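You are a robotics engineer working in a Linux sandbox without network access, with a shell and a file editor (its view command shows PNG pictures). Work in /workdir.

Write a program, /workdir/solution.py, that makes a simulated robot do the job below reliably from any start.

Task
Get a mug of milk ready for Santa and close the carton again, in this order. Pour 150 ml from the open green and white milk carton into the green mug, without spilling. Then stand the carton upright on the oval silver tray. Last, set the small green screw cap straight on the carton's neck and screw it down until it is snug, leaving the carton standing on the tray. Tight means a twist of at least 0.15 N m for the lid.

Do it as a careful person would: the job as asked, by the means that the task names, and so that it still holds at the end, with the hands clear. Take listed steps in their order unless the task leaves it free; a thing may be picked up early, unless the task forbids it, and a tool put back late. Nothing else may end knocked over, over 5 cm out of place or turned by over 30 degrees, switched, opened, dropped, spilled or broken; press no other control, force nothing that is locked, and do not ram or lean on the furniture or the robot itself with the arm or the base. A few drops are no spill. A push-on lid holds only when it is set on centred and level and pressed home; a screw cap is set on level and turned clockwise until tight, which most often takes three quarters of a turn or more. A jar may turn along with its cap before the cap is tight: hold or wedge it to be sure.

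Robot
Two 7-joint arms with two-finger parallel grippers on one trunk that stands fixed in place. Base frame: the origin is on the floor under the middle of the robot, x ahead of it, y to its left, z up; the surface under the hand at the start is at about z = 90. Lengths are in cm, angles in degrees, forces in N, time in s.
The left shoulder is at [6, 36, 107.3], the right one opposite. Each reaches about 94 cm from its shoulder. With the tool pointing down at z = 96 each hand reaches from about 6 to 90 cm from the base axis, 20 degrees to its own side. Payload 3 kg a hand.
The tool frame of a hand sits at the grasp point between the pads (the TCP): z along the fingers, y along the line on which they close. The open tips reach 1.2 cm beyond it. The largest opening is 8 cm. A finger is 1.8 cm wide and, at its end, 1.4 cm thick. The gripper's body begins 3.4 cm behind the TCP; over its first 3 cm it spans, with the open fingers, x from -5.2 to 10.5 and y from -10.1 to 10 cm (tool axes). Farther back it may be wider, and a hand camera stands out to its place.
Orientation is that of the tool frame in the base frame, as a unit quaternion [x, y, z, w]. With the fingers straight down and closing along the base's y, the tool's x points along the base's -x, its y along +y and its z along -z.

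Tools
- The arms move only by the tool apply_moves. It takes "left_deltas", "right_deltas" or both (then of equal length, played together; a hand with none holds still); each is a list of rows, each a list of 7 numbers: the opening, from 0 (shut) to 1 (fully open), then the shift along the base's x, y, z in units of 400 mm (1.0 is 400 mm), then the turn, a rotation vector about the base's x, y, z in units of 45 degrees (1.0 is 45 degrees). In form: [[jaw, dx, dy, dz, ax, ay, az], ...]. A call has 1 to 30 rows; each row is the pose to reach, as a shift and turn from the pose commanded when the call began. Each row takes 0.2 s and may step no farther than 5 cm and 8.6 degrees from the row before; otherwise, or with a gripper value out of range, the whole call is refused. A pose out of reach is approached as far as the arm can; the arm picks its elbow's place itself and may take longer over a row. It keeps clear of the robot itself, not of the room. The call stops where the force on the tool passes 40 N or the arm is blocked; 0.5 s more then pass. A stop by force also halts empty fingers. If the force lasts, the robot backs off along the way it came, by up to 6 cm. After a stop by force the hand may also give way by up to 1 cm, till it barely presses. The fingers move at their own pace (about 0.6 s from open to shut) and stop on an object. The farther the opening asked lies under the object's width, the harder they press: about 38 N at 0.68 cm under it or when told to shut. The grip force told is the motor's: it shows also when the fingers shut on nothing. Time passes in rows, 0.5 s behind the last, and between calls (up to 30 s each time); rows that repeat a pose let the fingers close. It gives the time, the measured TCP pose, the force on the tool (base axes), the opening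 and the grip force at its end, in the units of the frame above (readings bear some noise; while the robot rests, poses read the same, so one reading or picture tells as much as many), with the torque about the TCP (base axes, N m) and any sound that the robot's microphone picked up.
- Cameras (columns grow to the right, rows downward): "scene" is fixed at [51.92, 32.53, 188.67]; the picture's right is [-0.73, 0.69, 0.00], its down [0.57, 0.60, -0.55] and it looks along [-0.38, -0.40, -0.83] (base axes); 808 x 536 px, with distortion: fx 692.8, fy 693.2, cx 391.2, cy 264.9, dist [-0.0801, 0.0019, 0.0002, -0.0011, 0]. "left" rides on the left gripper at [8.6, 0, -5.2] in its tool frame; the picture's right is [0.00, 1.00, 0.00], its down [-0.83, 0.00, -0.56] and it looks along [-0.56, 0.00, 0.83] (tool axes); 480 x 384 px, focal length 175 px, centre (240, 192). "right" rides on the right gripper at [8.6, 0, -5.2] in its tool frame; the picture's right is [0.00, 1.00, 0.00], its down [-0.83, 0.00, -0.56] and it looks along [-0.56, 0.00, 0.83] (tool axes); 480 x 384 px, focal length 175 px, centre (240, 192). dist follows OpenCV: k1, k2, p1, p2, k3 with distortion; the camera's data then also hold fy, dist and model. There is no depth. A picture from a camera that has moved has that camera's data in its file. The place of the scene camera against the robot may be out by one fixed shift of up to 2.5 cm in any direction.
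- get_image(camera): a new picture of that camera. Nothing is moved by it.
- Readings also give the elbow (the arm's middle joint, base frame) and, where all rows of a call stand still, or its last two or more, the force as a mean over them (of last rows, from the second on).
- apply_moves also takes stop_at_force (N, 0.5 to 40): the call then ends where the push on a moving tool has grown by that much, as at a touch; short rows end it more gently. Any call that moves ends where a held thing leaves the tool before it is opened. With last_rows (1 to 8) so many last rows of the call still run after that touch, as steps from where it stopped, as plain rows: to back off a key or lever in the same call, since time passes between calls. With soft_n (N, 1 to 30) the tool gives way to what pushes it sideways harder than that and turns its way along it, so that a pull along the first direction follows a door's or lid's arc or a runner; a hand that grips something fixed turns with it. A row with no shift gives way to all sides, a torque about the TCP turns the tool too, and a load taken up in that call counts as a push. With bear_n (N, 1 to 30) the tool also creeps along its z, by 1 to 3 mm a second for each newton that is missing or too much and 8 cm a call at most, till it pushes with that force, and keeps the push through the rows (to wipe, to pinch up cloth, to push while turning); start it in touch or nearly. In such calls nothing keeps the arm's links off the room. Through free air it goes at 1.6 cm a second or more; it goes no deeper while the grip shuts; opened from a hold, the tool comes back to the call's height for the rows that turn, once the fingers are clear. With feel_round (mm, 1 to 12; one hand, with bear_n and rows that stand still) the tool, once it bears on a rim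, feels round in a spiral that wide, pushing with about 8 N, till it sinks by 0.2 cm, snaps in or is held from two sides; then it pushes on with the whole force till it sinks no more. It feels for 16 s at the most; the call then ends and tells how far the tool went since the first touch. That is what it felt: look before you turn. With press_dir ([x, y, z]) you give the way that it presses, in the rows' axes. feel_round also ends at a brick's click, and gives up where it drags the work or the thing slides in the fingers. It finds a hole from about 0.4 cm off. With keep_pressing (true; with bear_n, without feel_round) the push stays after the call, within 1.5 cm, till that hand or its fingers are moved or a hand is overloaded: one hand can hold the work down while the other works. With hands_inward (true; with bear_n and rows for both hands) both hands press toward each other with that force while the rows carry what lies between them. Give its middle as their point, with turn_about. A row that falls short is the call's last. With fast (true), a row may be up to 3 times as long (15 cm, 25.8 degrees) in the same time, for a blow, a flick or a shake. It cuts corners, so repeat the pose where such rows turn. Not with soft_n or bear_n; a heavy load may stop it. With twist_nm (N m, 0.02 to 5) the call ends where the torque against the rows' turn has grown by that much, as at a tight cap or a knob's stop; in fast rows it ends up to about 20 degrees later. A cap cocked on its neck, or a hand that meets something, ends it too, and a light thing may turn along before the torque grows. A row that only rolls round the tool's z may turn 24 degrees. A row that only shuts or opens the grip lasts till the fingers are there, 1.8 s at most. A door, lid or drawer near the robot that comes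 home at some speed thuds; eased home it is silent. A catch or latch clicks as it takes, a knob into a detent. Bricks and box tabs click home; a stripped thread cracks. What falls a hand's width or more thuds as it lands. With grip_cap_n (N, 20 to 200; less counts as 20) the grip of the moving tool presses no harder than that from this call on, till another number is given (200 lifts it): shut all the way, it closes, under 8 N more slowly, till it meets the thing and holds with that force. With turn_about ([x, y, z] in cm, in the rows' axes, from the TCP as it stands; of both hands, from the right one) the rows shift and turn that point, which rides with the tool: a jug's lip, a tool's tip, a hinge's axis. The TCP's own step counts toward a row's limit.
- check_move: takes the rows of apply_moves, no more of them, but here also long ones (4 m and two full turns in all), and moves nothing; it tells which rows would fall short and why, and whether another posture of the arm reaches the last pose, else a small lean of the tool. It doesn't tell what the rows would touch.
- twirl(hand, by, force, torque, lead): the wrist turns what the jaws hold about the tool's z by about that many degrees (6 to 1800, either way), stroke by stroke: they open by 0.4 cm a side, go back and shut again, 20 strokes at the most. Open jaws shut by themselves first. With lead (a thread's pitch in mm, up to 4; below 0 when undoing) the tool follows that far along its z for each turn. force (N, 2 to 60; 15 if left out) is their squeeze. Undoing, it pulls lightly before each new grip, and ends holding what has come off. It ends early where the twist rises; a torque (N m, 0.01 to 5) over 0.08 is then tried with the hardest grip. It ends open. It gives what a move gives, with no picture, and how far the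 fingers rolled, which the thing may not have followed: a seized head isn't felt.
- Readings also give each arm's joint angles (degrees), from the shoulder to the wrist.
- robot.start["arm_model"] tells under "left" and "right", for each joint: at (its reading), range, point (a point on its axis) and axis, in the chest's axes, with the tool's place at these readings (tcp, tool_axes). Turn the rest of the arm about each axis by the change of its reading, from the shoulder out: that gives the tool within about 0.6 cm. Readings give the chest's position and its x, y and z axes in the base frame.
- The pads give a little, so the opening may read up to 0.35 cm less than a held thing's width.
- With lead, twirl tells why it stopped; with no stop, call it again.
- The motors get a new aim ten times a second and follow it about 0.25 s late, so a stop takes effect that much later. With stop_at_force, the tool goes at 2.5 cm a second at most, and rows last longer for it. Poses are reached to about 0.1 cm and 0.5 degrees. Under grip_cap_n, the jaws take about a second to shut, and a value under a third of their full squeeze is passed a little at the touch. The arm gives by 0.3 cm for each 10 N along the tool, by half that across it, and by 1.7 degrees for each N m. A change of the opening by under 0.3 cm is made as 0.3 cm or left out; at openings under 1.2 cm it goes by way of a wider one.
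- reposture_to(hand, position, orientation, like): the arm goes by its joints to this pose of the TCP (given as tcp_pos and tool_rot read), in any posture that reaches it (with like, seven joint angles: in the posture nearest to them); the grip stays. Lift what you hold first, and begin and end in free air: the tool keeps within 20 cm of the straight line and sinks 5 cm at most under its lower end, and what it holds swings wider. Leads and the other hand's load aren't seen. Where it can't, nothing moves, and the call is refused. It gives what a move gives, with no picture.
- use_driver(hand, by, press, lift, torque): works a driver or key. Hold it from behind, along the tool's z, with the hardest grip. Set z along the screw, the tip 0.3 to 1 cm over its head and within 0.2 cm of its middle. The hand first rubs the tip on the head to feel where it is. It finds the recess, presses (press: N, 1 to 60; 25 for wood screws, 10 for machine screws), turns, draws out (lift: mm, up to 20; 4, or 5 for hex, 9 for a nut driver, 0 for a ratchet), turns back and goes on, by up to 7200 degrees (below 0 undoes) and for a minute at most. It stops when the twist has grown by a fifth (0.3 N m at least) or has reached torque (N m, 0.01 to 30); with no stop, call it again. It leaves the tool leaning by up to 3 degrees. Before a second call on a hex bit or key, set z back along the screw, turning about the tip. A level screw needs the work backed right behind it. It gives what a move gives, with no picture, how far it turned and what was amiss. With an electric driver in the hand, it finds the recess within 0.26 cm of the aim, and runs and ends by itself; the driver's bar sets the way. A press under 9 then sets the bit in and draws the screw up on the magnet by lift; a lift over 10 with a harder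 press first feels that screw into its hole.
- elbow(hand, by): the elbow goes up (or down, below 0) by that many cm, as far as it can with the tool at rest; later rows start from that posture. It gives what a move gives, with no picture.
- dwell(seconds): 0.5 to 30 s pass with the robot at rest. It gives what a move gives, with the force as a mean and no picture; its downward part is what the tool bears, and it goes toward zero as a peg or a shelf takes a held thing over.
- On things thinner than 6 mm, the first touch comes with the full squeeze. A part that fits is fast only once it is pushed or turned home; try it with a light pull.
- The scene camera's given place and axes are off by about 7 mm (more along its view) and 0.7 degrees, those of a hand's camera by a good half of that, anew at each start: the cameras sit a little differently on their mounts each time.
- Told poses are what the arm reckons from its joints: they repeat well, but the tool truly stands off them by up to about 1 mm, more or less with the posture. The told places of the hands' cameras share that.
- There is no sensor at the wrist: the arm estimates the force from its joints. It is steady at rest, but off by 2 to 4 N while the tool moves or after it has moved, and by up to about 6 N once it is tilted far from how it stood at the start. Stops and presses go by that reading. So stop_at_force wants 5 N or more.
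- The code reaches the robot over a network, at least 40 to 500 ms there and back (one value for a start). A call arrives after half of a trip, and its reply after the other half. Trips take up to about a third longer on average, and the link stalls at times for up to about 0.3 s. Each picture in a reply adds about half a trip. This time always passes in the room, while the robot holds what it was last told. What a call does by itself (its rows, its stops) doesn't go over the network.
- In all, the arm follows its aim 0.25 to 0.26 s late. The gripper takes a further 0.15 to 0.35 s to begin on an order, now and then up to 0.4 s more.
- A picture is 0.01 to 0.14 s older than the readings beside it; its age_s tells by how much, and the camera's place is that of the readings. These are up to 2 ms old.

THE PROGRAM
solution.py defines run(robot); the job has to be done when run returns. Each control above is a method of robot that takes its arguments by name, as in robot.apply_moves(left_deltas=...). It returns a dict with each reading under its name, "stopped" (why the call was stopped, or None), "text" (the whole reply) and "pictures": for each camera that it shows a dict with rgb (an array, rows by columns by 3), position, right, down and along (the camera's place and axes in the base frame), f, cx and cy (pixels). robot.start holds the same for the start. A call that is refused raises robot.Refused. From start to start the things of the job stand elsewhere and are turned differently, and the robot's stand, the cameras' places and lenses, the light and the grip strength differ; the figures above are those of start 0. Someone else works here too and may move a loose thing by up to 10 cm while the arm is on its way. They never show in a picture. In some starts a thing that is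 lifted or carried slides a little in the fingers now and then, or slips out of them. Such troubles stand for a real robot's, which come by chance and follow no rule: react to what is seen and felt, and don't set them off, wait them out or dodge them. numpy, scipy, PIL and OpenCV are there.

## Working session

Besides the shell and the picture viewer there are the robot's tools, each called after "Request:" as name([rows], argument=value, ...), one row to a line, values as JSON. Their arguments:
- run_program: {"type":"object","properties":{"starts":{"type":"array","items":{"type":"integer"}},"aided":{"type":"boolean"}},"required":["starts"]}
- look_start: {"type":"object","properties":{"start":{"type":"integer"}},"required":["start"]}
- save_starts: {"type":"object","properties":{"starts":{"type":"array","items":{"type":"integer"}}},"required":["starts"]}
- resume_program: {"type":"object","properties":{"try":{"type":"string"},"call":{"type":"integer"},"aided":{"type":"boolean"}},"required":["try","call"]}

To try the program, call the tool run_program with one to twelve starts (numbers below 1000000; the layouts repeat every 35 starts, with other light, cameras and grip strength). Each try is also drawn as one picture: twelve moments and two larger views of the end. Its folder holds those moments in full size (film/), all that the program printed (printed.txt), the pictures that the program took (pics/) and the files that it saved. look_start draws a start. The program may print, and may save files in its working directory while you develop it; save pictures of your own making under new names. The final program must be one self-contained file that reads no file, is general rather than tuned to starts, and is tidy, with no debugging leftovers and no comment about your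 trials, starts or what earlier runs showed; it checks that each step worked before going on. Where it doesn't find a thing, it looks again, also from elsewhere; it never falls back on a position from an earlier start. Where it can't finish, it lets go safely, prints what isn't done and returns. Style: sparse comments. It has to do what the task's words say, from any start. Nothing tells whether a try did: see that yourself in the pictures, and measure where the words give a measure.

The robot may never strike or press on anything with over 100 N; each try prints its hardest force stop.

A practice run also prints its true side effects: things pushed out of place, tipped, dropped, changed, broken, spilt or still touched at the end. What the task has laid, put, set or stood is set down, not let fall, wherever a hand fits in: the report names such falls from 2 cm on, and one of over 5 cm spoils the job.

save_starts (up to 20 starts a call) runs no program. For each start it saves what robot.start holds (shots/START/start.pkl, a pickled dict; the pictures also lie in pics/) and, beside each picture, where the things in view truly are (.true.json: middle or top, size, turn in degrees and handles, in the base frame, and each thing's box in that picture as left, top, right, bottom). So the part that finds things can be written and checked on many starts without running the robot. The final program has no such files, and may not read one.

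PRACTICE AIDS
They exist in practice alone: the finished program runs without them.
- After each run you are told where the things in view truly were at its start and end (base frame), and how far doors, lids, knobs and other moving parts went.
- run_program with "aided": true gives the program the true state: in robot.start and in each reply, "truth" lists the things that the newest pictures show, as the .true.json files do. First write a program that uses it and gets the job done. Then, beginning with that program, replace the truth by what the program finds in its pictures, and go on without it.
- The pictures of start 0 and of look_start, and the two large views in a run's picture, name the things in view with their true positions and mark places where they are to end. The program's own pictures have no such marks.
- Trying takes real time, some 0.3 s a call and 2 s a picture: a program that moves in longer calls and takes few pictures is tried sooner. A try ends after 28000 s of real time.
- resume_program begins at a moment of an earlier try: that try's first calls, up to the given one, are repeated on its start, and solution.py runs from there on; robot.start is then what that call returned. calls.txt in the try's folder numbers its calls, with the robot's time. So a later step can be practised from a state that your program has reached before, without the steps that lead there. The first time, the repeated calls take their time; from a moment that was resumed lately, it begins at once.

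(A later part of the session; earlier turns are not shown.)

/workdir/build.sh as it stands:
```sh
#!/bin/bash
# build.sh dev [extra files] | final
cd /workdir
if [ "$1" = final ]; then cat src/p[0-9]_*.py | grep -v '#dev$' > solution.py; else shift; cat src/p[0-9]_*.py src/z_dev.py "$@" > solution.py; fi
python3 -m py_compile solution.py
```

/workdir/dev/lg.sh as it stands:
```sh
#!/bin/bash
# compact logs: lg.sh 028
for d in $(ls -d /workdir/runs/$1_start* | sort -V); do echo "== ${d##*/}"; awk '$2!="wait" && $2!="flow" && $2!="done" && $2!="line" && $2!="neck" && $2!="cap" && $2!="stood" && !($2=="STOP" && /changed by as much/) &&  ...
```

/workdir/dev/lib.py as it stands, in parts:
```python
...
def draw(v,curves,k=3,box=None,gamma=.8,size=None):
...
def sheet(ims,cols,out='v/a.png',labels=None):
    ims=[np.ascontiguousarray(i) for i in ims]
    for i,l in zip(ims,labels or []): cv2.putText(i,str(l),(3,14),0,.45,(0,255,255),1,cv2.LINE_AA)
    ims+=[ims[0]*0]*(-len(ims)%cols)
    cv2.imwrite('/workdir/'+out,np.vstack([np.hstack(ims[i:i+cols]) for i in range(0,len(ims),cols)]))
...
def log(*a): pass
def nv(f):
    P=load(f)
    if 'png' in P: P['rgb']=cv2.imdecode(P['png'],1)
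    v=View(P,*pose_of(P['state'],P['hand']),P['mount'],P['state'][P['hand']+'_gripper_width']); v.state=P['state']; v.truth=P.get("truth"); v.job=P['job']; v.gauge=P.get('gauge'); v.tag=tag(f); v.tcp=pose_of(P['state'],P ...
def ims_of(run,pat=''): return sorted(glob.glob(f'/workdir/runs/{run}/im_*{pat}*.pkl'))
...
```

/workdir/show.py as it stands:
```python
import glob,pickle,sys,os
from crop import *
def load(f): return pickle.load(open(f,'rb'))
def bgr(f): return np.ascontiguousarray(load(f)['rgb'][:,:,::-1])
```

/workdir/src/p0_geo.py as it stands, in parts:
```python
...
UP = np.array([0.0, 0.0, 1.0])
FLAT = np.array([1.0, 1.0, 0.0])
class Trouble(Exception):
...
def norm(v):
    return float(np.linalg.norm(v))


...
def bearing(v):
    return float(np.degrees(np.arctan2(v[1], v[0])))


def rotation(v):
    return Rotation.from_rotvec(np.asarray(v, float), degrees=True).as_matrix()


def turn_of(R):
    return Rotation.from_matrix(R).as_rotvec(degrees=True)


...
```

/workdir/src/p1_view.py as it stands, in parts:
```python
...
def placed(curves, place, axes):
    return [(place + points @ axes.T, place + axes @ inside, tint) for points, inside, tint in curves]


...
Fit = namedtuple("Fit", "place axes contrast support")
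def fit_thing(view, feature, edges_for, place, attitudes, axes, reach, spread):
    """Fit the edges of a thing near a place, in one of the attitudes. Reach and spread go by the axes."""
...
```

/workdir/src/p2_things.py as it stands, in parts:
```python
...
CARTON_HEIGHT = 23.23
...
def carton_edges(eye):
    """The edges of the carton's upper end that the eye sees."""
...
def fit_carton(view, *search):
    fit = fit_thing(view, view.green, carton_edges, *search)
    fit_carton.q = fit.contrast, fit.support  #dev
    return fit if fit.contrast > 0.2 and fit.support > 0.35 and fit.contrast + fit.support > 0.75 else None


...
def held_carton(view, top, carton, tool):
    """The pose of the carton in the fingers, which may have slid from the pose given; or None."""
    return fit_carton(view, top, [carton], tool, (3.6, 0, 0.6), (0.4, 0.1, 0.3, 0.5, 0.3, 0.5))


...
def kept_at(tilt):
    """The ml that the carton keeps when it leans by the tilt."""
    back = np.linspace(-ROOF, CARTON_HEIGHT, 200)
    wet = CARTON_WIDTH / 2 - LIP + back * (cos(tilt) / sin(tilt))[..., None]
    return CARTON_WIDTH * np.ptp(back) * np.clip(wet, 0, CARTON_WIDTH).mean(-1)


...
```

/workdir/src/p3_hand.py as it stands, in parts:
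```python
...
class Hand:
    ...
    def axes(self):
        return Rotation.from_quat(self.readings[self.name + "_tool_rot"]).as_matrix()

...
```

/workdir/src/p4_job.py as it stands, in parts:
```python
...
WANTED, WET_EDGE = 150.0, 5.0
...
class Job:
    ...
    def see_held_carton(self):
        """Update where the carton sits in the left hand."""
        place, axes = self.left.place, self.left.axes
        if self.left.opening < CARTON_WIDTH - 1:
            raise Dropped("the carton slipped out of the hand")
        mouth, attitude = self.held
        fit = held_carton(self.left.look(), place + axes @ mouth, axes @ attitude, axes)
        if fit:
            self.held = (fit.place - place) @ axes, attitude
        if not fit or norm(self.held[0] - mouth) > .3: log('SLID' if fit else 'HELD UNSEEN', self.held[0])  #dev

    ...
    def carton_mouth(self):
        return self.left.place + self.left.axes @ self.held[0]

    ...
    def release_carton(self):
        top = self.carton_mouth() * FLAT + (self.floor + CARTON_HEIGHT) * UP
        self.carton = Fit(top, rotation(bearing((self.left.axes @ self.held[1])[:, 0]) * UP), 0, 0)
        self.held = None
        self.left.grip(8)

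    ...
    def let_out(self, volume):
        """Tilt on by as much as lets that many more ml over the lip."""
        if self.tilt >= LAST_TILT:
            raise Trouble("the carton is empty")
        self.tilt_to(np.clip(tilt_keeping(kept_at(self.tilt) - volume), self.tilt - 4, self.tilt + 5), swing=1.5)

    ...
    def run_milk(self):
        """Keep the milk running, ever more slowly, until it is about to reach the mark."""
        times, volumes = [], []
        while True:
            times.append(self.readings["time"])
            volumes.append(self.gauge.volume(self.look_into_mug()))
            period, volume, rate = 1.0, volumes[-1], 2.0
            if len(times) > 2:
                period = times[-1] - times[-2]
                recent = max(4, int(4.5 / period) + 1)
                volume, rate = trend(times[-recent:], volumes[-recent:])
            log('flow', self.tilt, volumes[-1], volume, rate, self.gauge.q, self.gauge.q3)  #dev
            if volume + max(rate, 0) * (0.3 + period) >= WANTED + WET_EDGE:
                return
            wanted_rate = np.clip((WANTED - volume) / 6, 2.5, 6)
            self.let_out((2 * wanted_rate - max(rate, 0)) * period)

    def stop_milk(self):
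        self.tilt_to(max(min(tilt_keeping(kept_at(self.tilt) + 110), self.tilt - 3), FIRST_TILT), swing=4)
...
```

Request:
run_program(starts=[113,115,123,127,130,138,105,108,131,132,134,136], aided=true)

```text
start 113: the program ran to its end; ended at 255 s after 119 calls; force stops 0; side effects: none; picture: runs/028_start113/film.png
truly, at the start (base frame, cm): milk carton middle [30.0, -3.0, 101.6], turned -90.0 degrees; mug middle [30.0, 11.8, 94.7], turned 55.0 degrees; silver tray middle [27.4, -33.8, 91.7], turned -80.0 degrees; table lamp middle [29.9, -54.8, 107.5], turned -90.0 degrees; fir garland middle [58.2, -40.2, 103.3], turned -90.0 degrees; berry sprig middle [40.9, -8.5, 92.7], turned -80.0 degrees
truly, at the end (base frame, cm): milk carton middle [26.3, -29.7, 103.6], turned -100.0 degrees; mug middle [35.8, 16.8, 94.7], turned 53.0 degrees; silver tray middle [27.4, -33.8, 91.7], turned -80.0 degrees; lid middle [26.3, -29.7, 115.0], turned -100.0 degrees; berry sprig middle [40.9, -8.5, 92.7], turned -80.0 degrees; table lamp middle [29.9, -54.8, 107.5], turned -90.0 degrees; left sideboard drawer middle [42.2, 6.4, 76.1], slid to 0.0 (shut 0.0, open 34.0)
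truly, parts that move: left sideboard drawer slides from 0 (shut) to 340 (open) mm: 0 at the start, 0 to 0 on the way, 0 at the end; wide sideboard drawer slides from 0 (shut) to 340 (open) mm: 0 at the start, 0 to 0 on the way, 0 at the end
The mug holds about 0 ml.
Done.

start 115: the program ran to its end; ended at 188 s after 98 calls; force stops 0; side effects: none; picture: runs/028_start115/film.png
truly, at the start (base frame, cm): milk carton middle [25.3, -4.9, 101.6], turned -133.0 degrees; mug middle [31.2, 24.0, 94.7], turned 46.0 degrees; silver tray middle [27.4, -33.8, 91.7], turned -80.0 degrees; fir garland middle [58.2, -40.2, 103.3], turned -90.0 degrees; table lamp middle [29.9, -54.8, 107.5], turned -90.0 degrees
truly, at the end (base frame, cm): milk carton middle [26.9, -29.7, 103.6], turned -99.0 degrees; mug middle [31.2, 24.0, 94.7], turned 46.0 degrees; silver tray middle [27.4, -33.8, 91.7], turned -80.0 degrees; lid middle [26.9, -29.7, 115.0], turned -100.0 degrees; berry sprig middle [40.9, -8.5, 92.7], turned -80.0 degrees; table lamp middle [29.9, -54.8, 107.5], turned -90.0 degrees; left sideboard drawer middle [42.2, 6.4, 76.1], slid to 0.0 (shut 0.0, open 34.0)
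truly, parts that move: left sideboard drawer slides from 0 (shut) to 340 (open) mm: 0 at the start, 0 to 0 on the way, 0 at the end
The mug holds about 0 ml.
Done.

start 123: the program ran to its end; ended at 257 s after 119 calls; force stops 0; side effects: none; picture: runs/028_start123/film.png
truly, at the start (base frame, cm): milk carton middle [27.5, -11.3, 101.6], turned 85.0 degrees; mug middle [27.0, 14.1, 94.7], turned 7.0 degrees; silver tray middle [27.4, -43.8, 91.7], turned -80.0 degrees; table lamp middle [29.9, -64.8, 107.5], turned -90.0 degrees; berry sprig middle [40.9, -18.5, 92.7], turned -80.0 degrees; fir garland middle [58.2, -50.2, 103.3], turned -90.0 degrees
truly, at the end (base frame, cm): milk carton middle [26.4, -39.5, 103.6], turned 80.0 degrees; mug middle [32.5, 8.5, 94.7], turned 7.0 degrees; silver tray middle [27.4, -43.8, 91.7], turned -80.0 degrees; lid middle [26.4, -39.5, 115.1], turned -100.0 degrees; table lamp middle [29.9, -64.8, 107.5], turned -90.0 degrees; left sideboard drawer middle [42.2, -3.6, 76.1], slid to 0.0 (shut 0.0, open 34.0)
truly, parts that move: left sideboard drawer slides from 0 (shut) to 340 (open) mm: 0 at the start, 0 to 0 on the way, 0 at the end; wide sideboard drawer slides from 0 (shut) to 340 (open) mm: 0 at the start, 0 to 0 on the way, 0 at the end
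The mug holds about 0 ml.
Done.

start 127: the program ran to its end; ended at 190 s after 99 calls; force stops 0; side effects: none; picture: runs/028_start127/film.png
truly, at the start (base frame, cm): milk carton middle [29.5, -10.3, 101.6], turned -99.0 degrees; mug middle [32.0, 3.6, 94.7], turned 42.0 degrees; silver tray middle [27.4, -38.8, 91.7], turned -80.0 degrees; table lamp middle [29.9, -59.8, 107.5], turned -90.0 degrees; berry sprig middle [40.9, -13.5, 92.7], turned -80.0 degrees; fir garland middle [58.2, -45.2, 103.3], turned -90.0 degrees
truly, at the end (base frame, cm): milk carton middle [26.5, -34.5, 103.6], turned -101.0 degrees; mug middle [32.0, 3.6, 94.7], turned 42.0 degrees; silver tray middle [27.4, -38.8, 91.7], turned -80.0 degrees; lid middle [26.5, -34.5, 115.0], turned -100.0 degrees; berry sprig middle [40.9, -13.5, 92.7], turned -80.0 degrees; table lamp middle [29.9, -59.8, 107.5], turned -90.0 degrees; left sideboard drawer middle [42.2, 1.4, 76.1], slid to 0.0 (shut 0.0, open 34.0)
truly, parts that move: left sideboard drawer slides from 0 (shut) to 340 (open) mm: 0 at the start, 0 to 0 on the way, 0 at the end; wide sideboard drawer slides from 0 (shut) to 340 (open) mm: 0 at the start, 0 to 0 on the way, 0 at the end
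The mug holds about 0 ml.
Done.

start 130: the program ran to its end; ended at 181 s after 99 calls; force stops 0; side effects: none; picture: runs/028_start130/film.png
truly, at the start (base frame, cm): milk carton middle [32.5, -13.5, 101.6], turned 54.0 degrees; mug middle [35.9, 1.2, 94.7], turned 17.0 degrees; silver tray middle [32.4, -43.8, 91.7], turned -80.0 degrees; table lamp middle [34.9, -64.8, 107.5], turned -90.0 degrees; berry sprig middle [45.9, -18.5, 92.7], turned -80.0 degrees
truly, at the end (base frame, cm): milk carton middle [31.6, -39.3, 103.6], turned 79.0 degrees; mug middle [35.9, 1.2, 94.7], turned 17.0 degrees; silver tray middle [32.4, -43.8, 91.7], turned -80.0 degrees; lid middle [31.6, -39.3, 115.0], turned -101.0 degrees; berry sprig middle [45.9, -18.5, 92.7], turned -80.0 degrees; table lamp middle [34.9, -64.8, 107.5], turned -90.0 degrees; left sideboard drawer middle [47.2, -3.6, 76.1], slid to 0.0 (shut 0.0, open 34.0)
truly, parts that move: left sideboard drawer slides from 0 (shut) to 340 (open) mm: 0 at the start, 0 to 0 on the way, 0 at the end
The mug holds about 0 ml.
Done.

start 138: the program ran to its end; ended at 209 s after 109 calls; force stops 0; side effects: none; picture: runs/028_start138/film.png
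truly, at the start (base frame, cm): milk carton middle [26.5, -9.1, 101.6], turned 23.0 degrees; mug middle [26.1, 8.8, 94.7], turned 23.0 degrees; silver tray middle [27.4, -38.8, 91.7], turned -80.0 degrees; table lamp middle [29.9, -59.8, 107.5], turned -90.0 degrees; fir garland middle [58.2, -45.2, 103.3], turned -90.0 degrees; lamp knob middle [29.9, -68.6, 98.5], turned to 90.0 degrees (shut 0.0, open 90.0); berry sprig middle [40.9, -13.5, 92.7], turned -80.0 degrees
truly, at the end (base frame, cm): milk carton middle [26.4, -34.5, 103.6], turned 79.0 degrees; mug middle [26.1, 8.8, 94.7], turned 23.0 degrees; silver tray middle [27.4, -38.8, 91.7], turned -80.0 degrees; lid middle [26.4, -34.5, 115.0], turned -100.0 degrees; berry sprig middle [40.9, -13.5, 92.7], turned -80.0 degrees; table lamp middle [29.9, -59.8, 107.5], turned -90.0 degrees; left sideboard drawer middle [42.2, 1.4, 76.1], slid to 0.0 (shut 0.0, open 34.0)
truly, parts that move: lamp knob turns from 0 (shut) to 90 (open) degrees: 90 at the start, 90 to 90 on the way, 90 at the end; left sideboard drawer slides from 0 (shut) to 340 (open) mm: 0 at the start, 0 to 0 on the way, 0 at the end; wide sideboard drawer slides from 0 (shut) to 340 (open) mm: 0 at the start, 0 to 0 on the way, 0 at the end
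The mug holds about 0 ml.
Done.

start 105: the program ran to its end; ended at 208 s after 112 calls; force stops 0; side effects: none; picture: runs/028_start105/film.png
truly, at the start (base frame, cm): milk carton middle [29.7, -10.9, 101.6], turned 177.0 degrees; mug middle [25.9, 17.8, 94.7], turned 55.0 degrees; silver tray middle [27.4, -38.8, 91.7], turned -80.0 degrees; table lamp middle [29.9, -59.8, 107.5], turned -90.0 degrees; fir garland middle [58.2, -45.2, 103.3], turned -90.0 degrees; berry sprig middle [40.9, -13.5, 92.7], turned -80.0 degrees
truly, at the end (base frame, cm): milk carton middle [26.4, -33.9, 103.6], turned 170.0 degrees; mug middle [25.9, 17.8, 94.7], turned 55.0 degrees; silver tray middle [27.4, -38.8, 91.7], turned -80.0 degrees; lid middle [26.4, -33.9, 115.0], turned -99.0 degrees; berry sprig middle [40.9, -13.5, 92.7], turned -80.0 degrees; table lamp middle [29.9, -59.8, 107.5], turned -90.0 degrees; left sideboard drawer middle [42.2, 1.4, 76.1], slid to 0.0 (shut 0.0, open 34.0)
truly, parts that move: left sideboard drawer slides from 0 (shut) to 340 (open) mm: 0 at the start, 0 to 0 on the way, 0 at the end
The mug holds about 0 ml.
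Done.

start 108: the program ran to its end; ended at 206 s after 109 calls; force stops 0; side effects: none; picture: runs/028_start108/film.png
truly, at the start (base frame, cm): milk carton middle [27.2, -7.6, 101.6], turned 101.0 degrees; mug middle [27.2, 13.1, 94.7], turned 39.0 degrees; silver tray middle [27.4, -38.8, 91.7], turned -80.0 degrees; table lamp middle [29.9, -59.8, 107.5], turned -90.0 degrees; fir garland middle [58.2, -45.2, 103.3], turned -90.0 degrees
truly, at the end (base frame, cm): milk carton middle [26.6, -33.4, 103.6], turned 80.0 degrees; mug middle [27.2, 13.1, 94.7], turned 39.0 degrees; silver tray middle [27.4, -38.8, 91.7], turned -80.0 degrees; lid middle [26.6, -33.4, 115.0], turned -100.0 degrees; berry sprig middle [40.9, -13.5, 92.7], turned -80.0 degrees; table lamp middle [29.9, -59.8, 107.5], turned -90.0 degrees
truly, parts that move: left sideboard drawer slides from 0 (shut) to 340 (open) mm: 0 at the start, 0 to 0 on the way, 0 at the end
The mug holds about 0 ml.
Done.

start 131: the program ran to its end; ended at 198 s after 110 calls; force stops 0; side effects: none; picture: runs/028_start131/film.png
truly, at the start (base frame, cm): milk carton middle [29.9, -16.1, 101.6], turned 12.0 degrees; mug middle [36.3, -3.8, 94.7], turned 95.0 degrees; silver tray middle [32.4, -43.8, 91.7], turned -80.0 degrees; table lamp middle [34.9, -64.8, 107.5], turned -90.0 degrees; berry sprig middle [45.9, -18.5, 92.7], turned -80.0 degrees; fir garland middle [63.2, -50.2, 103.3], turned -90.0 degrees
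truly, at the end (base frame, cm): milk carton middle [31.3, -39.3, 103.6], turned -10.0 degrees; mug middle [36.3, -3.8, 94.7], turned 95.0 degrees; silver tray middle [32.4, -43.8, 91.7], turned -80.0 degrees; lid middle [31.3, -39.3, 115.0], turned -100.0 degrees; berry sprig middle [45.9, -18.5, 92.7], turned -80.0 degrees; table lamp middle [34.9, -64.8, 107.5], turned -90.0 degrees; left sideboard drawer middle [47.2, -3.6, 76.1], slid to 0.0 (shut 0.0, open 34.0)
truly, parts that move: left sideboard drawer slides from 0 (shut) to 340 (open) mm: 0 at the start, 0 to 0 on the way, 0 at the end; wide sideboard drawer slides from 0 (shut) to 340 (open) mm: 0 at the start, 0 to 0 on the way, 0 at the end
The mug holds about 0 ml.
Done.

start 132: the program ran to its end; ended at 204 s after 97 calls; force stops 0; side effects: none; picture: runs/028_start132/film.png
truly, at the start (base frame, cm): milk carton middle [32.2, -3.8, 101.6], turned -169.0 degrees; mug middle [26.3, 17.2, 94.7], turned 84.0 degrees; silver tray middle [27.4, -43.8, 91.7], turned -80.0 degrees; table lamp middle [29.9, -64.8, 107.5], turned -90.0 degrees; fir garland middle [58.2, -50.2, 103.3], turned -90.0 degrees
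truly, at the end (base frame, cm): milk carton middle [26.6, -39.2, 103.6], turned 170.0 degrees; mug middle [26.3, 17.2, 94.7], turned 84.0 degrees; silver tray middle [27.4, -43.8, 91.7], turned -80.0 degrees; lid middle [26.6, -39.2, 115.0], turned -100.0 degrees; berry sprig middle [40.9, -18.5, 92.7], turned -80.0 degrees; table lamp middle [29.9, -64.8, 107.5], turned -90.0 degrees; left sideboard drawer middle [42.2, -3.6, 76.1], slid to 0.0 (shut 0.0, open 34.0)
truly, parts that move: left sideboard drawer slides from 0 (shut) to 340 (open) mm: 0 at the start, 0 to 0 on the way, 0 at the end; wide sideboard drawer slides from 0 (shut) to 340 (open) mm: 0 at the start, 0 to 0 on the way, 0 at the end
The mug holds about 0 ml.
Done.

start 134: the program ran to its end; ended at 192 s after 102 calls; force stops 0; side effects: none; picture: runs/028_start134/film.png
truly, at the start (base frame, cm): milk carton middle [33.4, -7.9, 101.6], turned -23.0 degrees; mug middle [35.8, 5.1, 94.7], turned 178.0 degrees; silver tray middle [32.4, -43.8, 91.7], turned -80.0 degrees; table lamp middle [34.9, -64.8, 107.5], turned -90.0 degrees; fir garland middle [63.2, -50.2, 103.3], turned -90.0 degrees; berry sprig middle [45.9, -18.5, 92.7], turned -80.0 degrees
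truly, at the end (base frame, cm): milk carton middle [31.7, -39.4, 103.6], turned -10.0 degrees; mug middle [35.8, 5.1, 94.7], turned 178.0 degrees; silver tray middle [32.4, -43.8, 91.7], turned -80.0 degrees; lid middle [31.7, -39.4, 115.0], turned -107.0 degrees; berry sprig middle [45.9, -18.5, 92.7], turned -80.0 degrees; table lamp middle [34.9, -64.8, 107.5], turned -90.0 degrees; left sideboard drawer middle [47.2, -3.6, 76.1], slid to 0.0 (shut 0.0, open 34.0)
truly, parts that move: left sideboard drawer slides from 0 (shut) to 340 (open) mm: 0 at the start, 0 to 0 on the way, 0 at the end; wide sideboard drawer slides from 0 (shut) to 340 (open) mm: 0 at the start, 0 to 0 on the way, 0 at the end
The mug holds about 0 ml.
Done.

start 136: the program ran to its end; ended at 206 s after 99 calls; force stops 0; side effects: none; picture: runs/028_start136/film.png
truly, at the start (base frame, cm): milk carton middle [30.2, -6.4, 101.6], turned 0.0 degrees; mug middle [33.7, 8.7, 94.7], turned -74.0 degrees; silver tray middle [27.4, -38.8, 91.7], turned -80.0 degrees; table lamp middle [29.9, -59.8, 107.5], turned -90.0 degrees; fir garland middle [58.2, -45.2, 103.3], turned -90.0 degrees; berry sprig middle [40.9, -13.5, 92.7], turned -80.0 degrees
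truly, at the end (base frame, cm): milk carton middle [26.3, -34.5, 103.6], turned -10.0 degrees; mug middle [33.7, 8.7, 94.7], turned -74.0 degrees; silver tray middle [27.4, -38.8, 91.7], turned -80.0 degrees; lid middle [26.3, -34.5, 115.0], turned -100.0 degrees; berry sprig middle [40.9, -13.5, 92.7], turned -80.0 degrees; table lamp middle [29.9, -59.8, 107.5], turned -90.0 degrees; left sideboard drawer middle [42.2, 1.4, 76.1], slid to 0.0 (shut 0.0, open 34.0)
truly, parts that move: left sideboard drawer slides from 0 (shut) to 340 (open) mm: 0 at the start, 0 to 0 on the way, 0 at the end; wide sideboard drawer slides from 0 (shut) to 340 (open) mm: 0 at the start, 0 to 0 on the way, 0 at the end
The mug holds about 0 ml.
Done.
```

```bash
cd /workdir; dev/lg.sh 028 110
```

```text
== 028_start105
40.3 side -106.22 0 [24.97 16.22 99.5 ] 57.00
77.4 SLID [7.33 0.04 0.84]
153.6 height (-0.46 0) 0.42
195.2 twirl OK 272.00 [-0.11  0.23  0.75] (-2.70 -1.00 -1.40)
198.5 height (-0.74 2) 0.50
== 028_start108
55.6 side -120.00 -18 [25.85 12.   99.5 ] 39.00
92.5 SLID [7.49 0.03 1.06]
95.4 HELD UNSEEN [7.49 0.03 1.06]
160.1 height (-0.44 0) 0.41
193.2 twirl OK 242.00 [0.01 0.03 0.66] (-1.00 2.80 1.10) (-0.
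196.5 height (-0.74 1) 0.45
== 028_start113
43.6 side -103.33 -3 [29.07 10.33 99.5 ] 57.00
51.3 TRUTH mug (34.40 15.60 94.70) 53.00 0
54.9 TRUTH mug (35.80 16.80 94.70) 53.00 0
54.9 TROUBLE take_up_watch Lost('the mug is not where it was') (976) [ 38.96   9.19 116.34] [ 20.1   11.19 104
84.2 side -105.38 0 [34.68 15.38 99.5 ] 57.00
199.9 height (-0.52 0) 0.47
241.3 twirl OK 258.00 [0.03 0.02 0.65] (0.80 -1.10 0.20) (0.1
244.9 height (-0.84 1) 0.43
== 028_start115
36.6 side -112.79 0 [29.99 22.79 99.5 ] 48.00
72.2 tray [-0.   -0.22  0.  ] (0.54 0.56 1.00)
88.9 tray [-0.    0.33  0.  ] (0.52 0.61 1.00)
136.7 height (-0.48 0) 0.45
176.4 twirl OK 257.00 [0.38 0.1  0.67] (-0.60 -0.30 1.20) (0.
179.5 height (-0.78 1) 0.45
== 028_start123
43.4 side -97.91 6 [25.23 13.91 99.5 ] 6.00
51.0 TRUTH mug (31.10 10.00 94.70) 7.00 0
54.7 TRUTH mug (32.50 8.50 94.70) 7.00 0
54.7 TROUBLE take_up_watch Lost('the mug is not where it was') (976) [ 35.21  13.76 116.39] [ 16.24  13.89 104
80.3 side -98.12 0 [30.65  8.12 99.5 ] 6.00
136.0 tray [-0.   -0.02  0.  ] (0.61 0.58 1.00)
195.4 height (-0.42 0) 0.40
243.1 twirl OK 262.00 [-0.04 -0.04  0.63] (1.40 -0.80 -0.20) 
246.6 height (-0.74 1) 0.45
== 028_start127
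36.2 side -119.39 -27 [30.74  2.39 99.5 ] 42.00
86.4 tray [0.69 0.45 0.  ] (0.54 0.46 1.00)
136.5 height (-0.52 0) 0.38
178.4 twirl OK 272.00 [-0.04 -0.04  0.66] (2.50 0.50 -1.20) (
181.6 height (-0.84 0) 0.45
== 028_start130
36.4 side -84.64 6 [34.27  0.64 99.5 ] 18.00
136.0 height (-0.42 0) 0.42
168.3 twirl OK 256.00 [0.12 0.02 0.7 ] (2.00 1.10 0.40) (-0.2
171.5 height (-0.72 1) 0.48
== 028_start131
54.4 side -88.00 0 [36.61 -5.66 99.5 ] 96.00
91.2 SLID [7.21 0.02 0.68]
153.1 height (-0.44 0) 0.38
185.5 twirl OK 253.00 [0.15 0.08 0.72] (-0.50 0.80 0.50) (-0.
188.7 height (-0.74 0) 0.45
== 028_start132
39.4 side -105.30 0 [26.18 15.3  99.5 ] 84.00
78.2 SLID [7.25 0.04 0.91]
151.4 height (-0.60 0) 0.40
191.1 twirl OK 253.00 [-0.09 -0.03  0.62] (0.60 0.30 1.50) (-
194.5 height (-0.90 1) 0.39
== 028_start134
38.4 side -94.98 0 [37.66  4.98 99.5 ] 177.00
146.0 height (-0.60 0) 0.42
178.9 twirl OK 253.00 [0.05 0.03 0.66] (0.10 2.20 1.10) (-0.1
182.2 height (-0.90 0) 0.41
== 028_start136
43.3 side -100.42 0 [33.29 10.42 99.5 ] 285.00
158.9 height (-0.50 0) 0.36
192.3 twirl OK 232.00 [0.07 0.03 0.64] (1.80 -1.30 -1.70) (0.
195.9 height (-0.82 0) 0.47
== 028_start138
55.2 side -80.04 18 [24.51  8.04 99.5 ] 24.00
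156.2 height (-0.46 0) 0.43
197.2 twirl OK 263.00 [0.16 0.16 0.67] (-1.00 2.20 -1.20) (-0
200.3 height (-0.78 0) 0.45
```

```bash
cd /workdir; cat > dev/t2.py <<'E'
exec(open('/workdir/dev/lib.py').read())
ims=[];L=[]
for s in (108,132,105):
  fs=ims_of(f'028_start{s}','see_held')
  for f in [fs[0]]+fs[-3:]:
    v=nv(f); mouth,att=v.job['held']; p,A=v.tcp
    fit = fit_thing(v, v.green, carton_edges, p+A@mouth,[A@att],A,(3.6, 0, 0.6), (0.4, 0.1, 0.3, 0.5, 0.3, 0.5))
    print(v.tag,mouth,(fit.place-p)@A,round(fit.contrast,2),round(fit.support,2),turn_of(A.T@fit.axes@att.T))
    fit2 = fit_thing(v, v.green, carton_edges, p+A@mouth,[A@att],A,(3.6, 0, 0.6), (0.4, 0.1, 0.3, 0.5, 3, 0.5))
    print('     ',(fit2.place-p)@A,round(fit2.contrast,2),round(fit2.support,2),turn_of(A.T@fit2.axes@att.T))
    ims.append(draw(v,placed(carton_edges((v.origin-fit.place)@fit.axes),fit.place,fit.axes),size=330)); L.append(v.tag)
sheet(ims,4,labels=L)
E
python3 dev/t2.py
```

```text
028s108/010 [7.793 0.06  0.553] [7.796 0.045 0.561] 0.71 0.76 [ 0.098 -0.102  0.14 ]
      [7.795 0.043 0.562] 0.71 0.73 [ 0.09  -0.162  0.114]
028s108/011 [7.796 0.045 0.561] [7.792 0.017 0.559] 0.65 0.81 [ 0.134 -0.041 -0.069]
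      [7.792 0.018 0.56 ] 0.65 0.83 [ 0.134 -0.066 -0.064]
028s108/017 [7.792 0.017 0.559] [7.493 0.025 1.064] 0.44 0.38 [-0.049 -0.069  0.088]
      [ 7.661 -0.002  1.022] 0.62 0.74 [-0.277 -3.213 -0.174]
028s108/019 [7.493 0.025 1.064] [7.485 0.023 1.056] 0.33 0.31 [-0.018 -0.05   0.179]
      [7.532 0.019 1.068] 0.36 0.42 [ 0.008 -1.555  0.119]
028s132/007 [ 7.795 -0.025  0.592] [7.662 0.027 0.742] 0.68 0.49 [0.016 0.01  0.182]
      [7.699 0.025 0.73 ] 0.68 0.52 [-0.061  0.866  0.157]
028s132/008 [7.662 0.027 0.742] [7.679 0.038 0.738] 0.7 0.56 [-0.033  0.379  0.252]
      [7.698 0.034 0.732] 0.68 0.63 [-0.098  0.852  0.181]
028s132/014 [7.679 0.038 0.738] [7.249 0.036 0.908] 0.62 0.65 [0.013 0.077 0.276]
      [7.25  0.036 0.908] 0.62 0.64 [0.008 0.171 0.282]
028s132/016 [7.249 0.036 0.908] [7.242 0.019 0.912] 0.6 0.63 [-0.048 -0.097  0.154]
      [7.241 0.013 0.908] 0.6 0.62 [-0.106 -0.255  0.122]
028s105/007 [7.802 0.054 0.652] [7.831 0.07  0.579] 0.69 0.53 [0.125 0.091 0.101]
      [7.823 0.057 0.618] 0.7 0.62 [-0.015  1.01   0.028]
028s105/008 [7.831 0.07  0.579] [7.832 0.092 0.582] 0.73 0.64 [-0.011  0.135  0.063]
      [7.85  0.091 0.578] 0.72 0.73 [-0.005  0.724  0.106]
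028s105/014 [7.832 0.092 0.582] [7.328 0.036 0.841] 0.62 0.62 [ 0.071 -0.073  0.06 ]
      [7.32  0.031 0.824] 0.65 0.72 [-0.013 -0.725  0.083]
028s105/016 [7.328 0.036 0.841] [7.312 0.036 0.848] 0.59 0.59 [ 0.133 -0.043 -0.102]
      [7.311 0.023 0.846] 0.61 0.6 [ 0.141 -0.27  -0.166]
```

View /workdir/v/a.png

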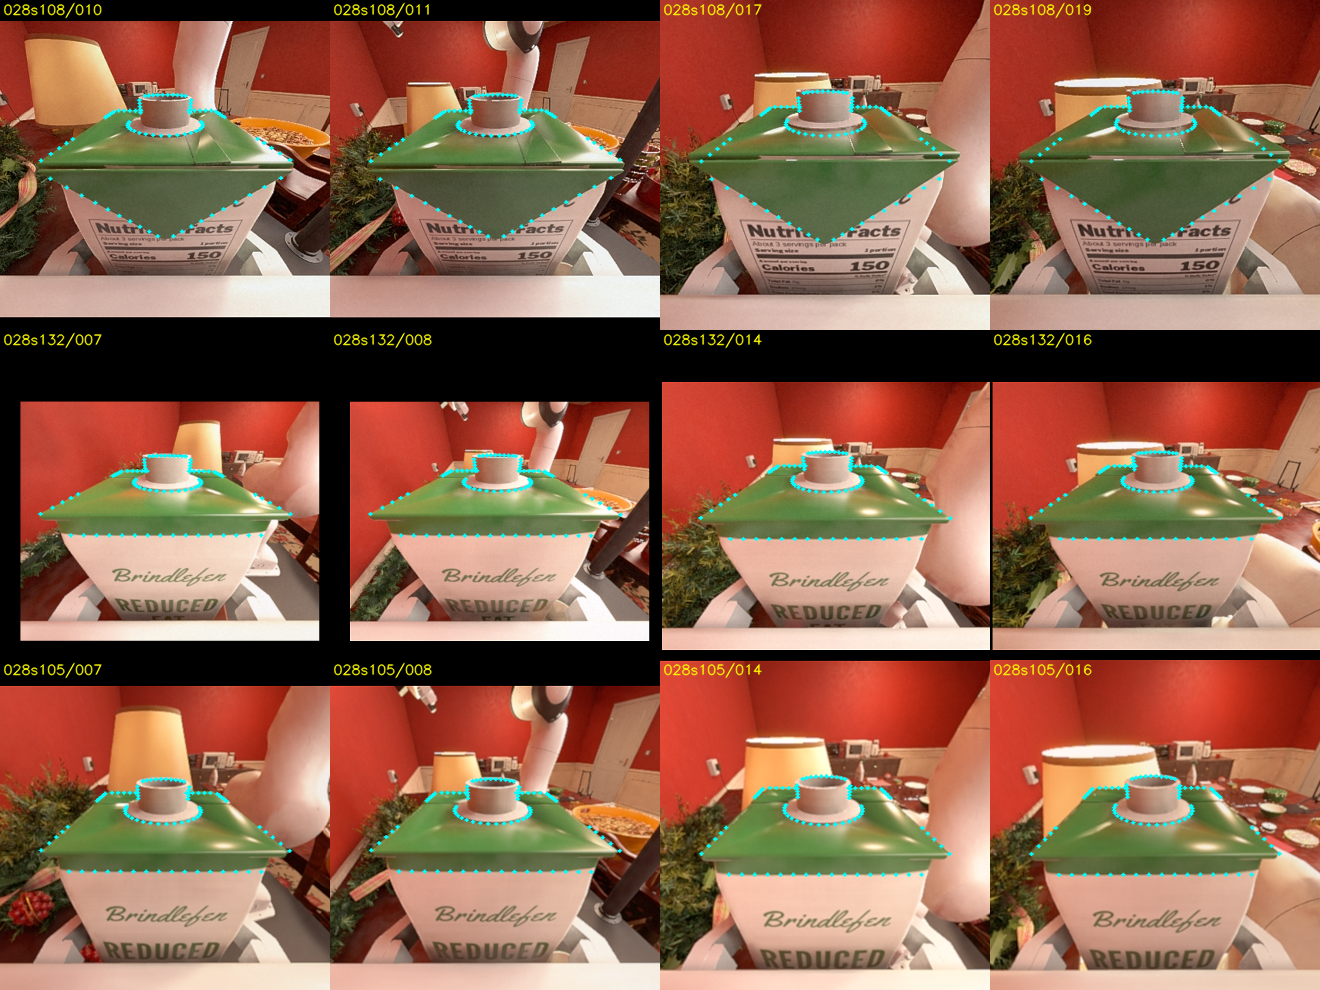

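```bash
cd /workdir; python3 - <<'E'
p='src/p2_things.py'; s=open(p).read()
s=s.replace('''    return fit_carton(view, top, [carton], tool, (3.6, 0, 0.6), (0.4, 0.1, 0.3, 0.5, 0.3, 0.5))''',
'''    attitudes = [rotation(swing * tool[:, 1]) @ carton for swing in (-3, 0, 3)]
    return fit_carton(view, top, attitudes, tool, (3.6, 0, 0.8), (0.4, 0.1, 0.3, 0.3, 1.5, 0.3))''')
open(p,'w').write(s)
p='src/p4_job.py'; s=open(p).read()
s=s.replace('''            self.held = (fit.place - place) @ axes, attitude
        if not fit or norm(self.held[0] - mouth) > .3: log('SLID' if fit else 'HELD UNSEEN', self.held[0])  #dev''',
'''            self.held = (fit.place - place) @ axes, axes.T @ fit.axes
        if not fit or norm(self.held[0] - mouth) > .3: log('SLID' if fit else 'HELD UNSEEN', self.held[0], self.held[1][:, 2], self.tilt)  #dev''')
s=s.replace('''        top = self.carton_mouth() * FLAT + (self.floor + CARTON_HEIGHT) * UP
        self.carton = Fit(top, rotation(bearing((self.left.axes @ self.held[1])[:, 0]) * UP), 0, 0)
''','''        axes = self.left.axes @ self.held[1]
        top = (self.carton_mouth() - CARTON_HEIGHT * axes[:, 2]) * FLAT + (self.floor + CARTON_HEIGHT) * UP
        self.carton = Fit(top, rotation(bearing(axes[:, 0]) * UP), 0, 0)
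''')
s=s.replace('''        times, volumes = [], []
        while True:
            times.append''','''        times, volumes, least_kept = [], [], kept_at(self.tilt) - WANTED - 90
        while kept_at(self.tilt) > least_kept:
            times.append''')
s=s.replace('''            self.let_out((2 * wanted_rate - max(rate, 0)) * period)
''','''            self.let_out((2 * wanted_rate - max(rate, 0)) * period)
        raise Trouble("the level in the mug does not rise as it should")
''')
open(p,'w').write(s)
E
cat > dev/t2.py <<'E'
exec(open('/workdir/dev/lib.py').read())
import time
for d in sorted(glob.glob('runs/02[58]_start*')):
  fs=ims_of(d[5:],'see_held'); out=[]; att=None
  for f in fs:
    v=nv(f); mouth,a=v.job['held']; p,A=v.tcp; t=time.process_time()
    fit=held_carton(v,p+A@mouth,A@a,A)
    out.append(f"{turn_of(A.T@fit.axes@a.T)[1]:4.1f}/{((fit.place-p)@A)[2]:.2f}/{fit.contrast+fit.support:.1f}" if fit else 'None')
  print(d[5:],' '.join(out),round(time.process_time()-t,2))
E
python3 dev/t2.py; ./build.sh dev
```

```text
025_start17  2.5/0.62/1.6  0.5/0.45/1.4  0.5/0.44/1.4  0.8/0.47/1.5 -0.8/0.66/1.5 -0.8/0.64/1.4 0.05
025_start18 -0.5/0.64/1.3 -0.5/0.63/1.4 -0.5/0.65/1.3 -0.7/0.68/1.3 -0.9/0.68/1.2 -0.5/0.66/1.3 -0.7/0.67/1.3 -0.8/0.68/1.2 -0.7/0.67/1.3 -0.8/0.68/1.2 -1.0/0.69/1.2 -0.7/0.68/1.3 -0.8/0.68/1.2 -1.0/0.69/1.2 -0.8/0.67/1.3 -0.6/0.68/1.4 0.06
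025_start2  0.5/0.34/1.4  1.2/0.24/1.2  1.1/0.24/1.3  1.1/0.32/1.1  1.2/0.33/1.0  0.5/0.31/1.2  0.5/0.30/1.1  0.2/0.38/1.1 0.04
025_start21 -0.8/0.60/1.5 -0.6/0.52/1.4 -0.5/0.52/1.5 -1.0/0.61/1.4 -1.4/0.63/1.3 0.06
025_start5 -0.4/0.75/1.4 -0.5/0.75/1.2 -0.5/0.76/1.2 -0.7/0.77/1.2 0.06
025_start6 -0.2/0.81/1.4 -0.4/0.81/1.3 -0.5/0.81/1.3 -0.3/0.80/1.1 0.07
028_start105  0.6/0.60/1.3  0.7/0.58/1.5 -0.7/0.83/1.4 -0.8/0.84/1.2 0.04
028_start108 -0.2/0.56/1.4 -0.1/0.56/1.5 -3.3/1.02/1.4 -3.3/1.03/1.3 0.06
028_start113  0.0/0.57/1.4 -0.2/0.58/1.4 -0.2/0.58/1.4 -0.3/0.59/1.4 -0.3/0.59/1.2 0.06
028_start115 -0.4/0.72/1.3 -0.6/0.73/1.4 -0.3/0.73/1.4 -0.5/0.74/1.3 0.06
028_start123 -0.2/0.65/1.4 -0.4/0.64/1.5 -0.4/0.65/1.4 -0.1/0.64/1.3 -0.3/0.64/1.3 0.05
028_start127 -0.0/0.69/1.3 -0.2/0.69/1.4 -0.1/0.67/1.3 -0.2/0.68/1.2 0.06
028_start130 -0.4/0.67/1.3 -0.3/0.67/1.4 -0.5/0.69/1.2 -0.7/0.69/1.2 0.05
028_start131  0.7/0.67/1.2 -0.4/0.69/1.3  0.7/0.68/1.3  0.4/0.68/1.2 0.03
028_start132  0.6/0.73/1.2  0.8/0.73/1.3  0.1/0.91/1.3 -0.2/0.91/1.2 0.05
028_start134  0.8/0.72/1.2  0.6/0.72/1.4  0.6/0.72/1.2  0.5/0.72/1.3 0.05
028_start136  0.7/0.76/1.3  0.6/0.75/1.2 -0.3/0.78/1.3  0.5/0.76/1.3 0.06
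028_start138 -0.4/0.82/1.4 -0.3/0.82/1.5  0.1/0.81/1.4  0.0/0.81/1.2 0.06
```

Request:
run_program(starts=[113,127,117,121], aided=true)

```text
start 113: the program ran to its end; ended at 284 s after 180 calls; force stops 0; side effects: none; picture: runs/029_start113/film.png
truly, at the start (base frame, cm): milk carton middle [30.0, -3.0, 101.6], turned -90.0 degrees; mug middle [30.0, 11.8, 94.7], turned 55.0 degrees; silver tray middle [27.4, -33.8, 91.7], turned -80.0 degrees; table lamp middle [29.9, -54.8, 107.5], turned -90.0 degrees; fir garland middle [58.2, -40.2, 103.3], turned -90.0 degrees; berry sprig middle [40.9, -8.5, 92.7], turned -80.0 degrees
truly, at the end (base frame, cm): milk carton middle [26.4, -29.7, 103.6], turned -100.0 degrees; mug middle [30.0, 11.8, 94.7], turned 55.0 degrees; silver tray middle [27.4, -33.8, 91.7], turned -80.0 degrees; lid middle [26.4, -29.7, 115.0], turned -100.0 degrees; berry sprig middle [40.9, -8.5, 92.7], turned -80.0 degrees; table lamp middle [29.9, -54.8, 107.5], turned -90.0 degrees; left sideboard drawer middle [42.2, 6.4, 76.1], slid to 0.0 (shut 0.0, open 34.0)
truly, parts that move: left sideboard drawer slides from 0 (shut) to 340 (open) mm: 0 at the start, 0 to 0 on the way, 0 at the end; wide sideboard drawer slides from 0 (shut) to 340 (open) mm: 0 at the start, 0 to 0 on the way, 0 at the end
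The mug holds about 148 ml.
Done.

start 127: the program ran to its end; ended at 248 s after 211 calls; force stops 0; side effects: none; picture: runs/029_start127/film.png
truly, at the start (base frame, cm): milk carton middle [29.5, -10.3, 101.6], turned -99.0 degrees; mug middle [32.0, 3.6, 94.7], turned 42.0 degrees; silver tray middle [27.4, -38.8, 91.7], turned -80.0 degrees; table lamp middle [29.9, -59.8, 107.5], turned -90.0 degrees; berry sprig middle [40.9, -13.5, 92.7], turned -80.0 degrees; fir garland middle [58.2, -45.2, 103.3], turned -90.0 degrees
truly, at the end (base frame, cm): milk carton middle [26.3, -34.4, 103.6], turned -100.0 degrees; mug middle [32.0, 3.6, 94.7], turned 42.0 degrees; silver tray middle [27.4, -38.8, 91.7], turned -80.0 degrees; lid middle [26.3, -34.4, 115.0], turned -100.0 degrees; berry sprig middle [40.9, -13.5, 92.7], turned -80.0 degrees; table lamp middle [29.9, -59.8, 107.5], turned -90.0 degrees; left sideboard drawer middle [42.2, 1.4, 76.1], slid to 0.0 (shut 0.0, open 34.0)
truly, parts that move: left sideboard drawer slides from 0 (shut) to 340 (open) mm: 0 at the start, 0 to 0 on the way, 0 at the end; wide sideboard drawer slides from 0 (shut) to 340 (open) mm: 0 at the start, 0 to 0 on the way, 0 at the end
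The mug holds about 157 ml.
Done.

start 117: the program ran to its end; ended at 275 s after 207 calls; force stops 0; side effects: none; picture: runs/029_start117/film.png
truly, at the start (base frame, cm): milk carton middle [32.7, -10.0, 101.6], turned 8.0 degrees; mug middle [37.3, 14.5, 94.7], turned -33.0 degrees; silver tray middle [32.4, -43.8, 91.7], turned -80.0 degrees; table lamp middle [34.9, -64.8, 107.5], turned -90.0 degrees; lid middle [31.0, -23.0, 90.5], turned -90.0 degrees
truly, at the end (base frame, cm): milk carton middle [31.3, -39.4, 103.6], turned -10.0 degrees; mug middle [37.3, 14.5, 94.7], turned -33.0 degrees; silver tray middle [32.4, -43.8, 91.7], turned -80.0 degrees; lid middle [31.3, -39.4, 115.0], turned -100.0 degrees; berry sprig middle [45.9, -18.5, 92.7], turned -80.0 degrees; table lamp middle [34.9, -64.8, 107.5], turned -90.0 degrees; left sideboard drawer middle [47.2, -3.6, 76.1], slid to 0.0 (shut 0.0, open 34.0)
truly, parts that move: left sideboard drawer slides from 0 (shut) to 340 (open) mm: 0 at the start, 0 to 0 on the way, 0 at the end; wide sideboard drawer slides from 0 (shut) to 340 (open) mm: 0 at the start, 0 to 0 on the way, 0 at the end
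The mug holds about 151 ml.
Done.

start 121: the program ran to its end; ended at 345 s after 205 calls; force stops 0; side effects: none; picture: runs/029_start121/film.png
truly, at the start (base frame, cm): milk carton middle [26.6, -1.0, 101.6], turned 101.0 degrees; mug middle [32.9, 12.5, 94.7], turned 160.0 degrees; silver tray middle [27.4, -38.8, 91.7], turned -80.0 degrees; table lamp middle [29.9, -59.8, 107.5], turned -90.0 degrees; fir garland middle [58.2, -45.2, 103.3], turned -90.0 degrees
truly, at the end (base frame, cm): milk carton middle [26.6, -34.0, 103.6], turned 80.0 degrees; mug middle [32.9, 12.5, 94.7], turned 160.0 degrees; silver tray middle [27.4, -38.8, 91.7], turned -80.0 degrees; lid middle [26.6, -34.0, 115.1], turned -123.0 degrees; berry sprig middle [40.9, -13.5, 92.7], turned -80.0 degrees; table lamp middle [29.9, -59.8, 107.5], turned -90.0 degrees; left sideboard drawer middle [42.2, 1.4, 76.1], slid to 0.0 (shut 0.0, open 34.0)
truly, parts that move: left sideboard drawer slides from 0 (shut) to 340 (open) mm: 0 at the start, 0 to 0 on the way, 0 at the end; wide sideboard drawer slides from 0 (shut) to 340 (open) mm: 0 at the start, 0 to 0 on the way, 0 at the end
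The mug holds about 150 ml.
Done.
```

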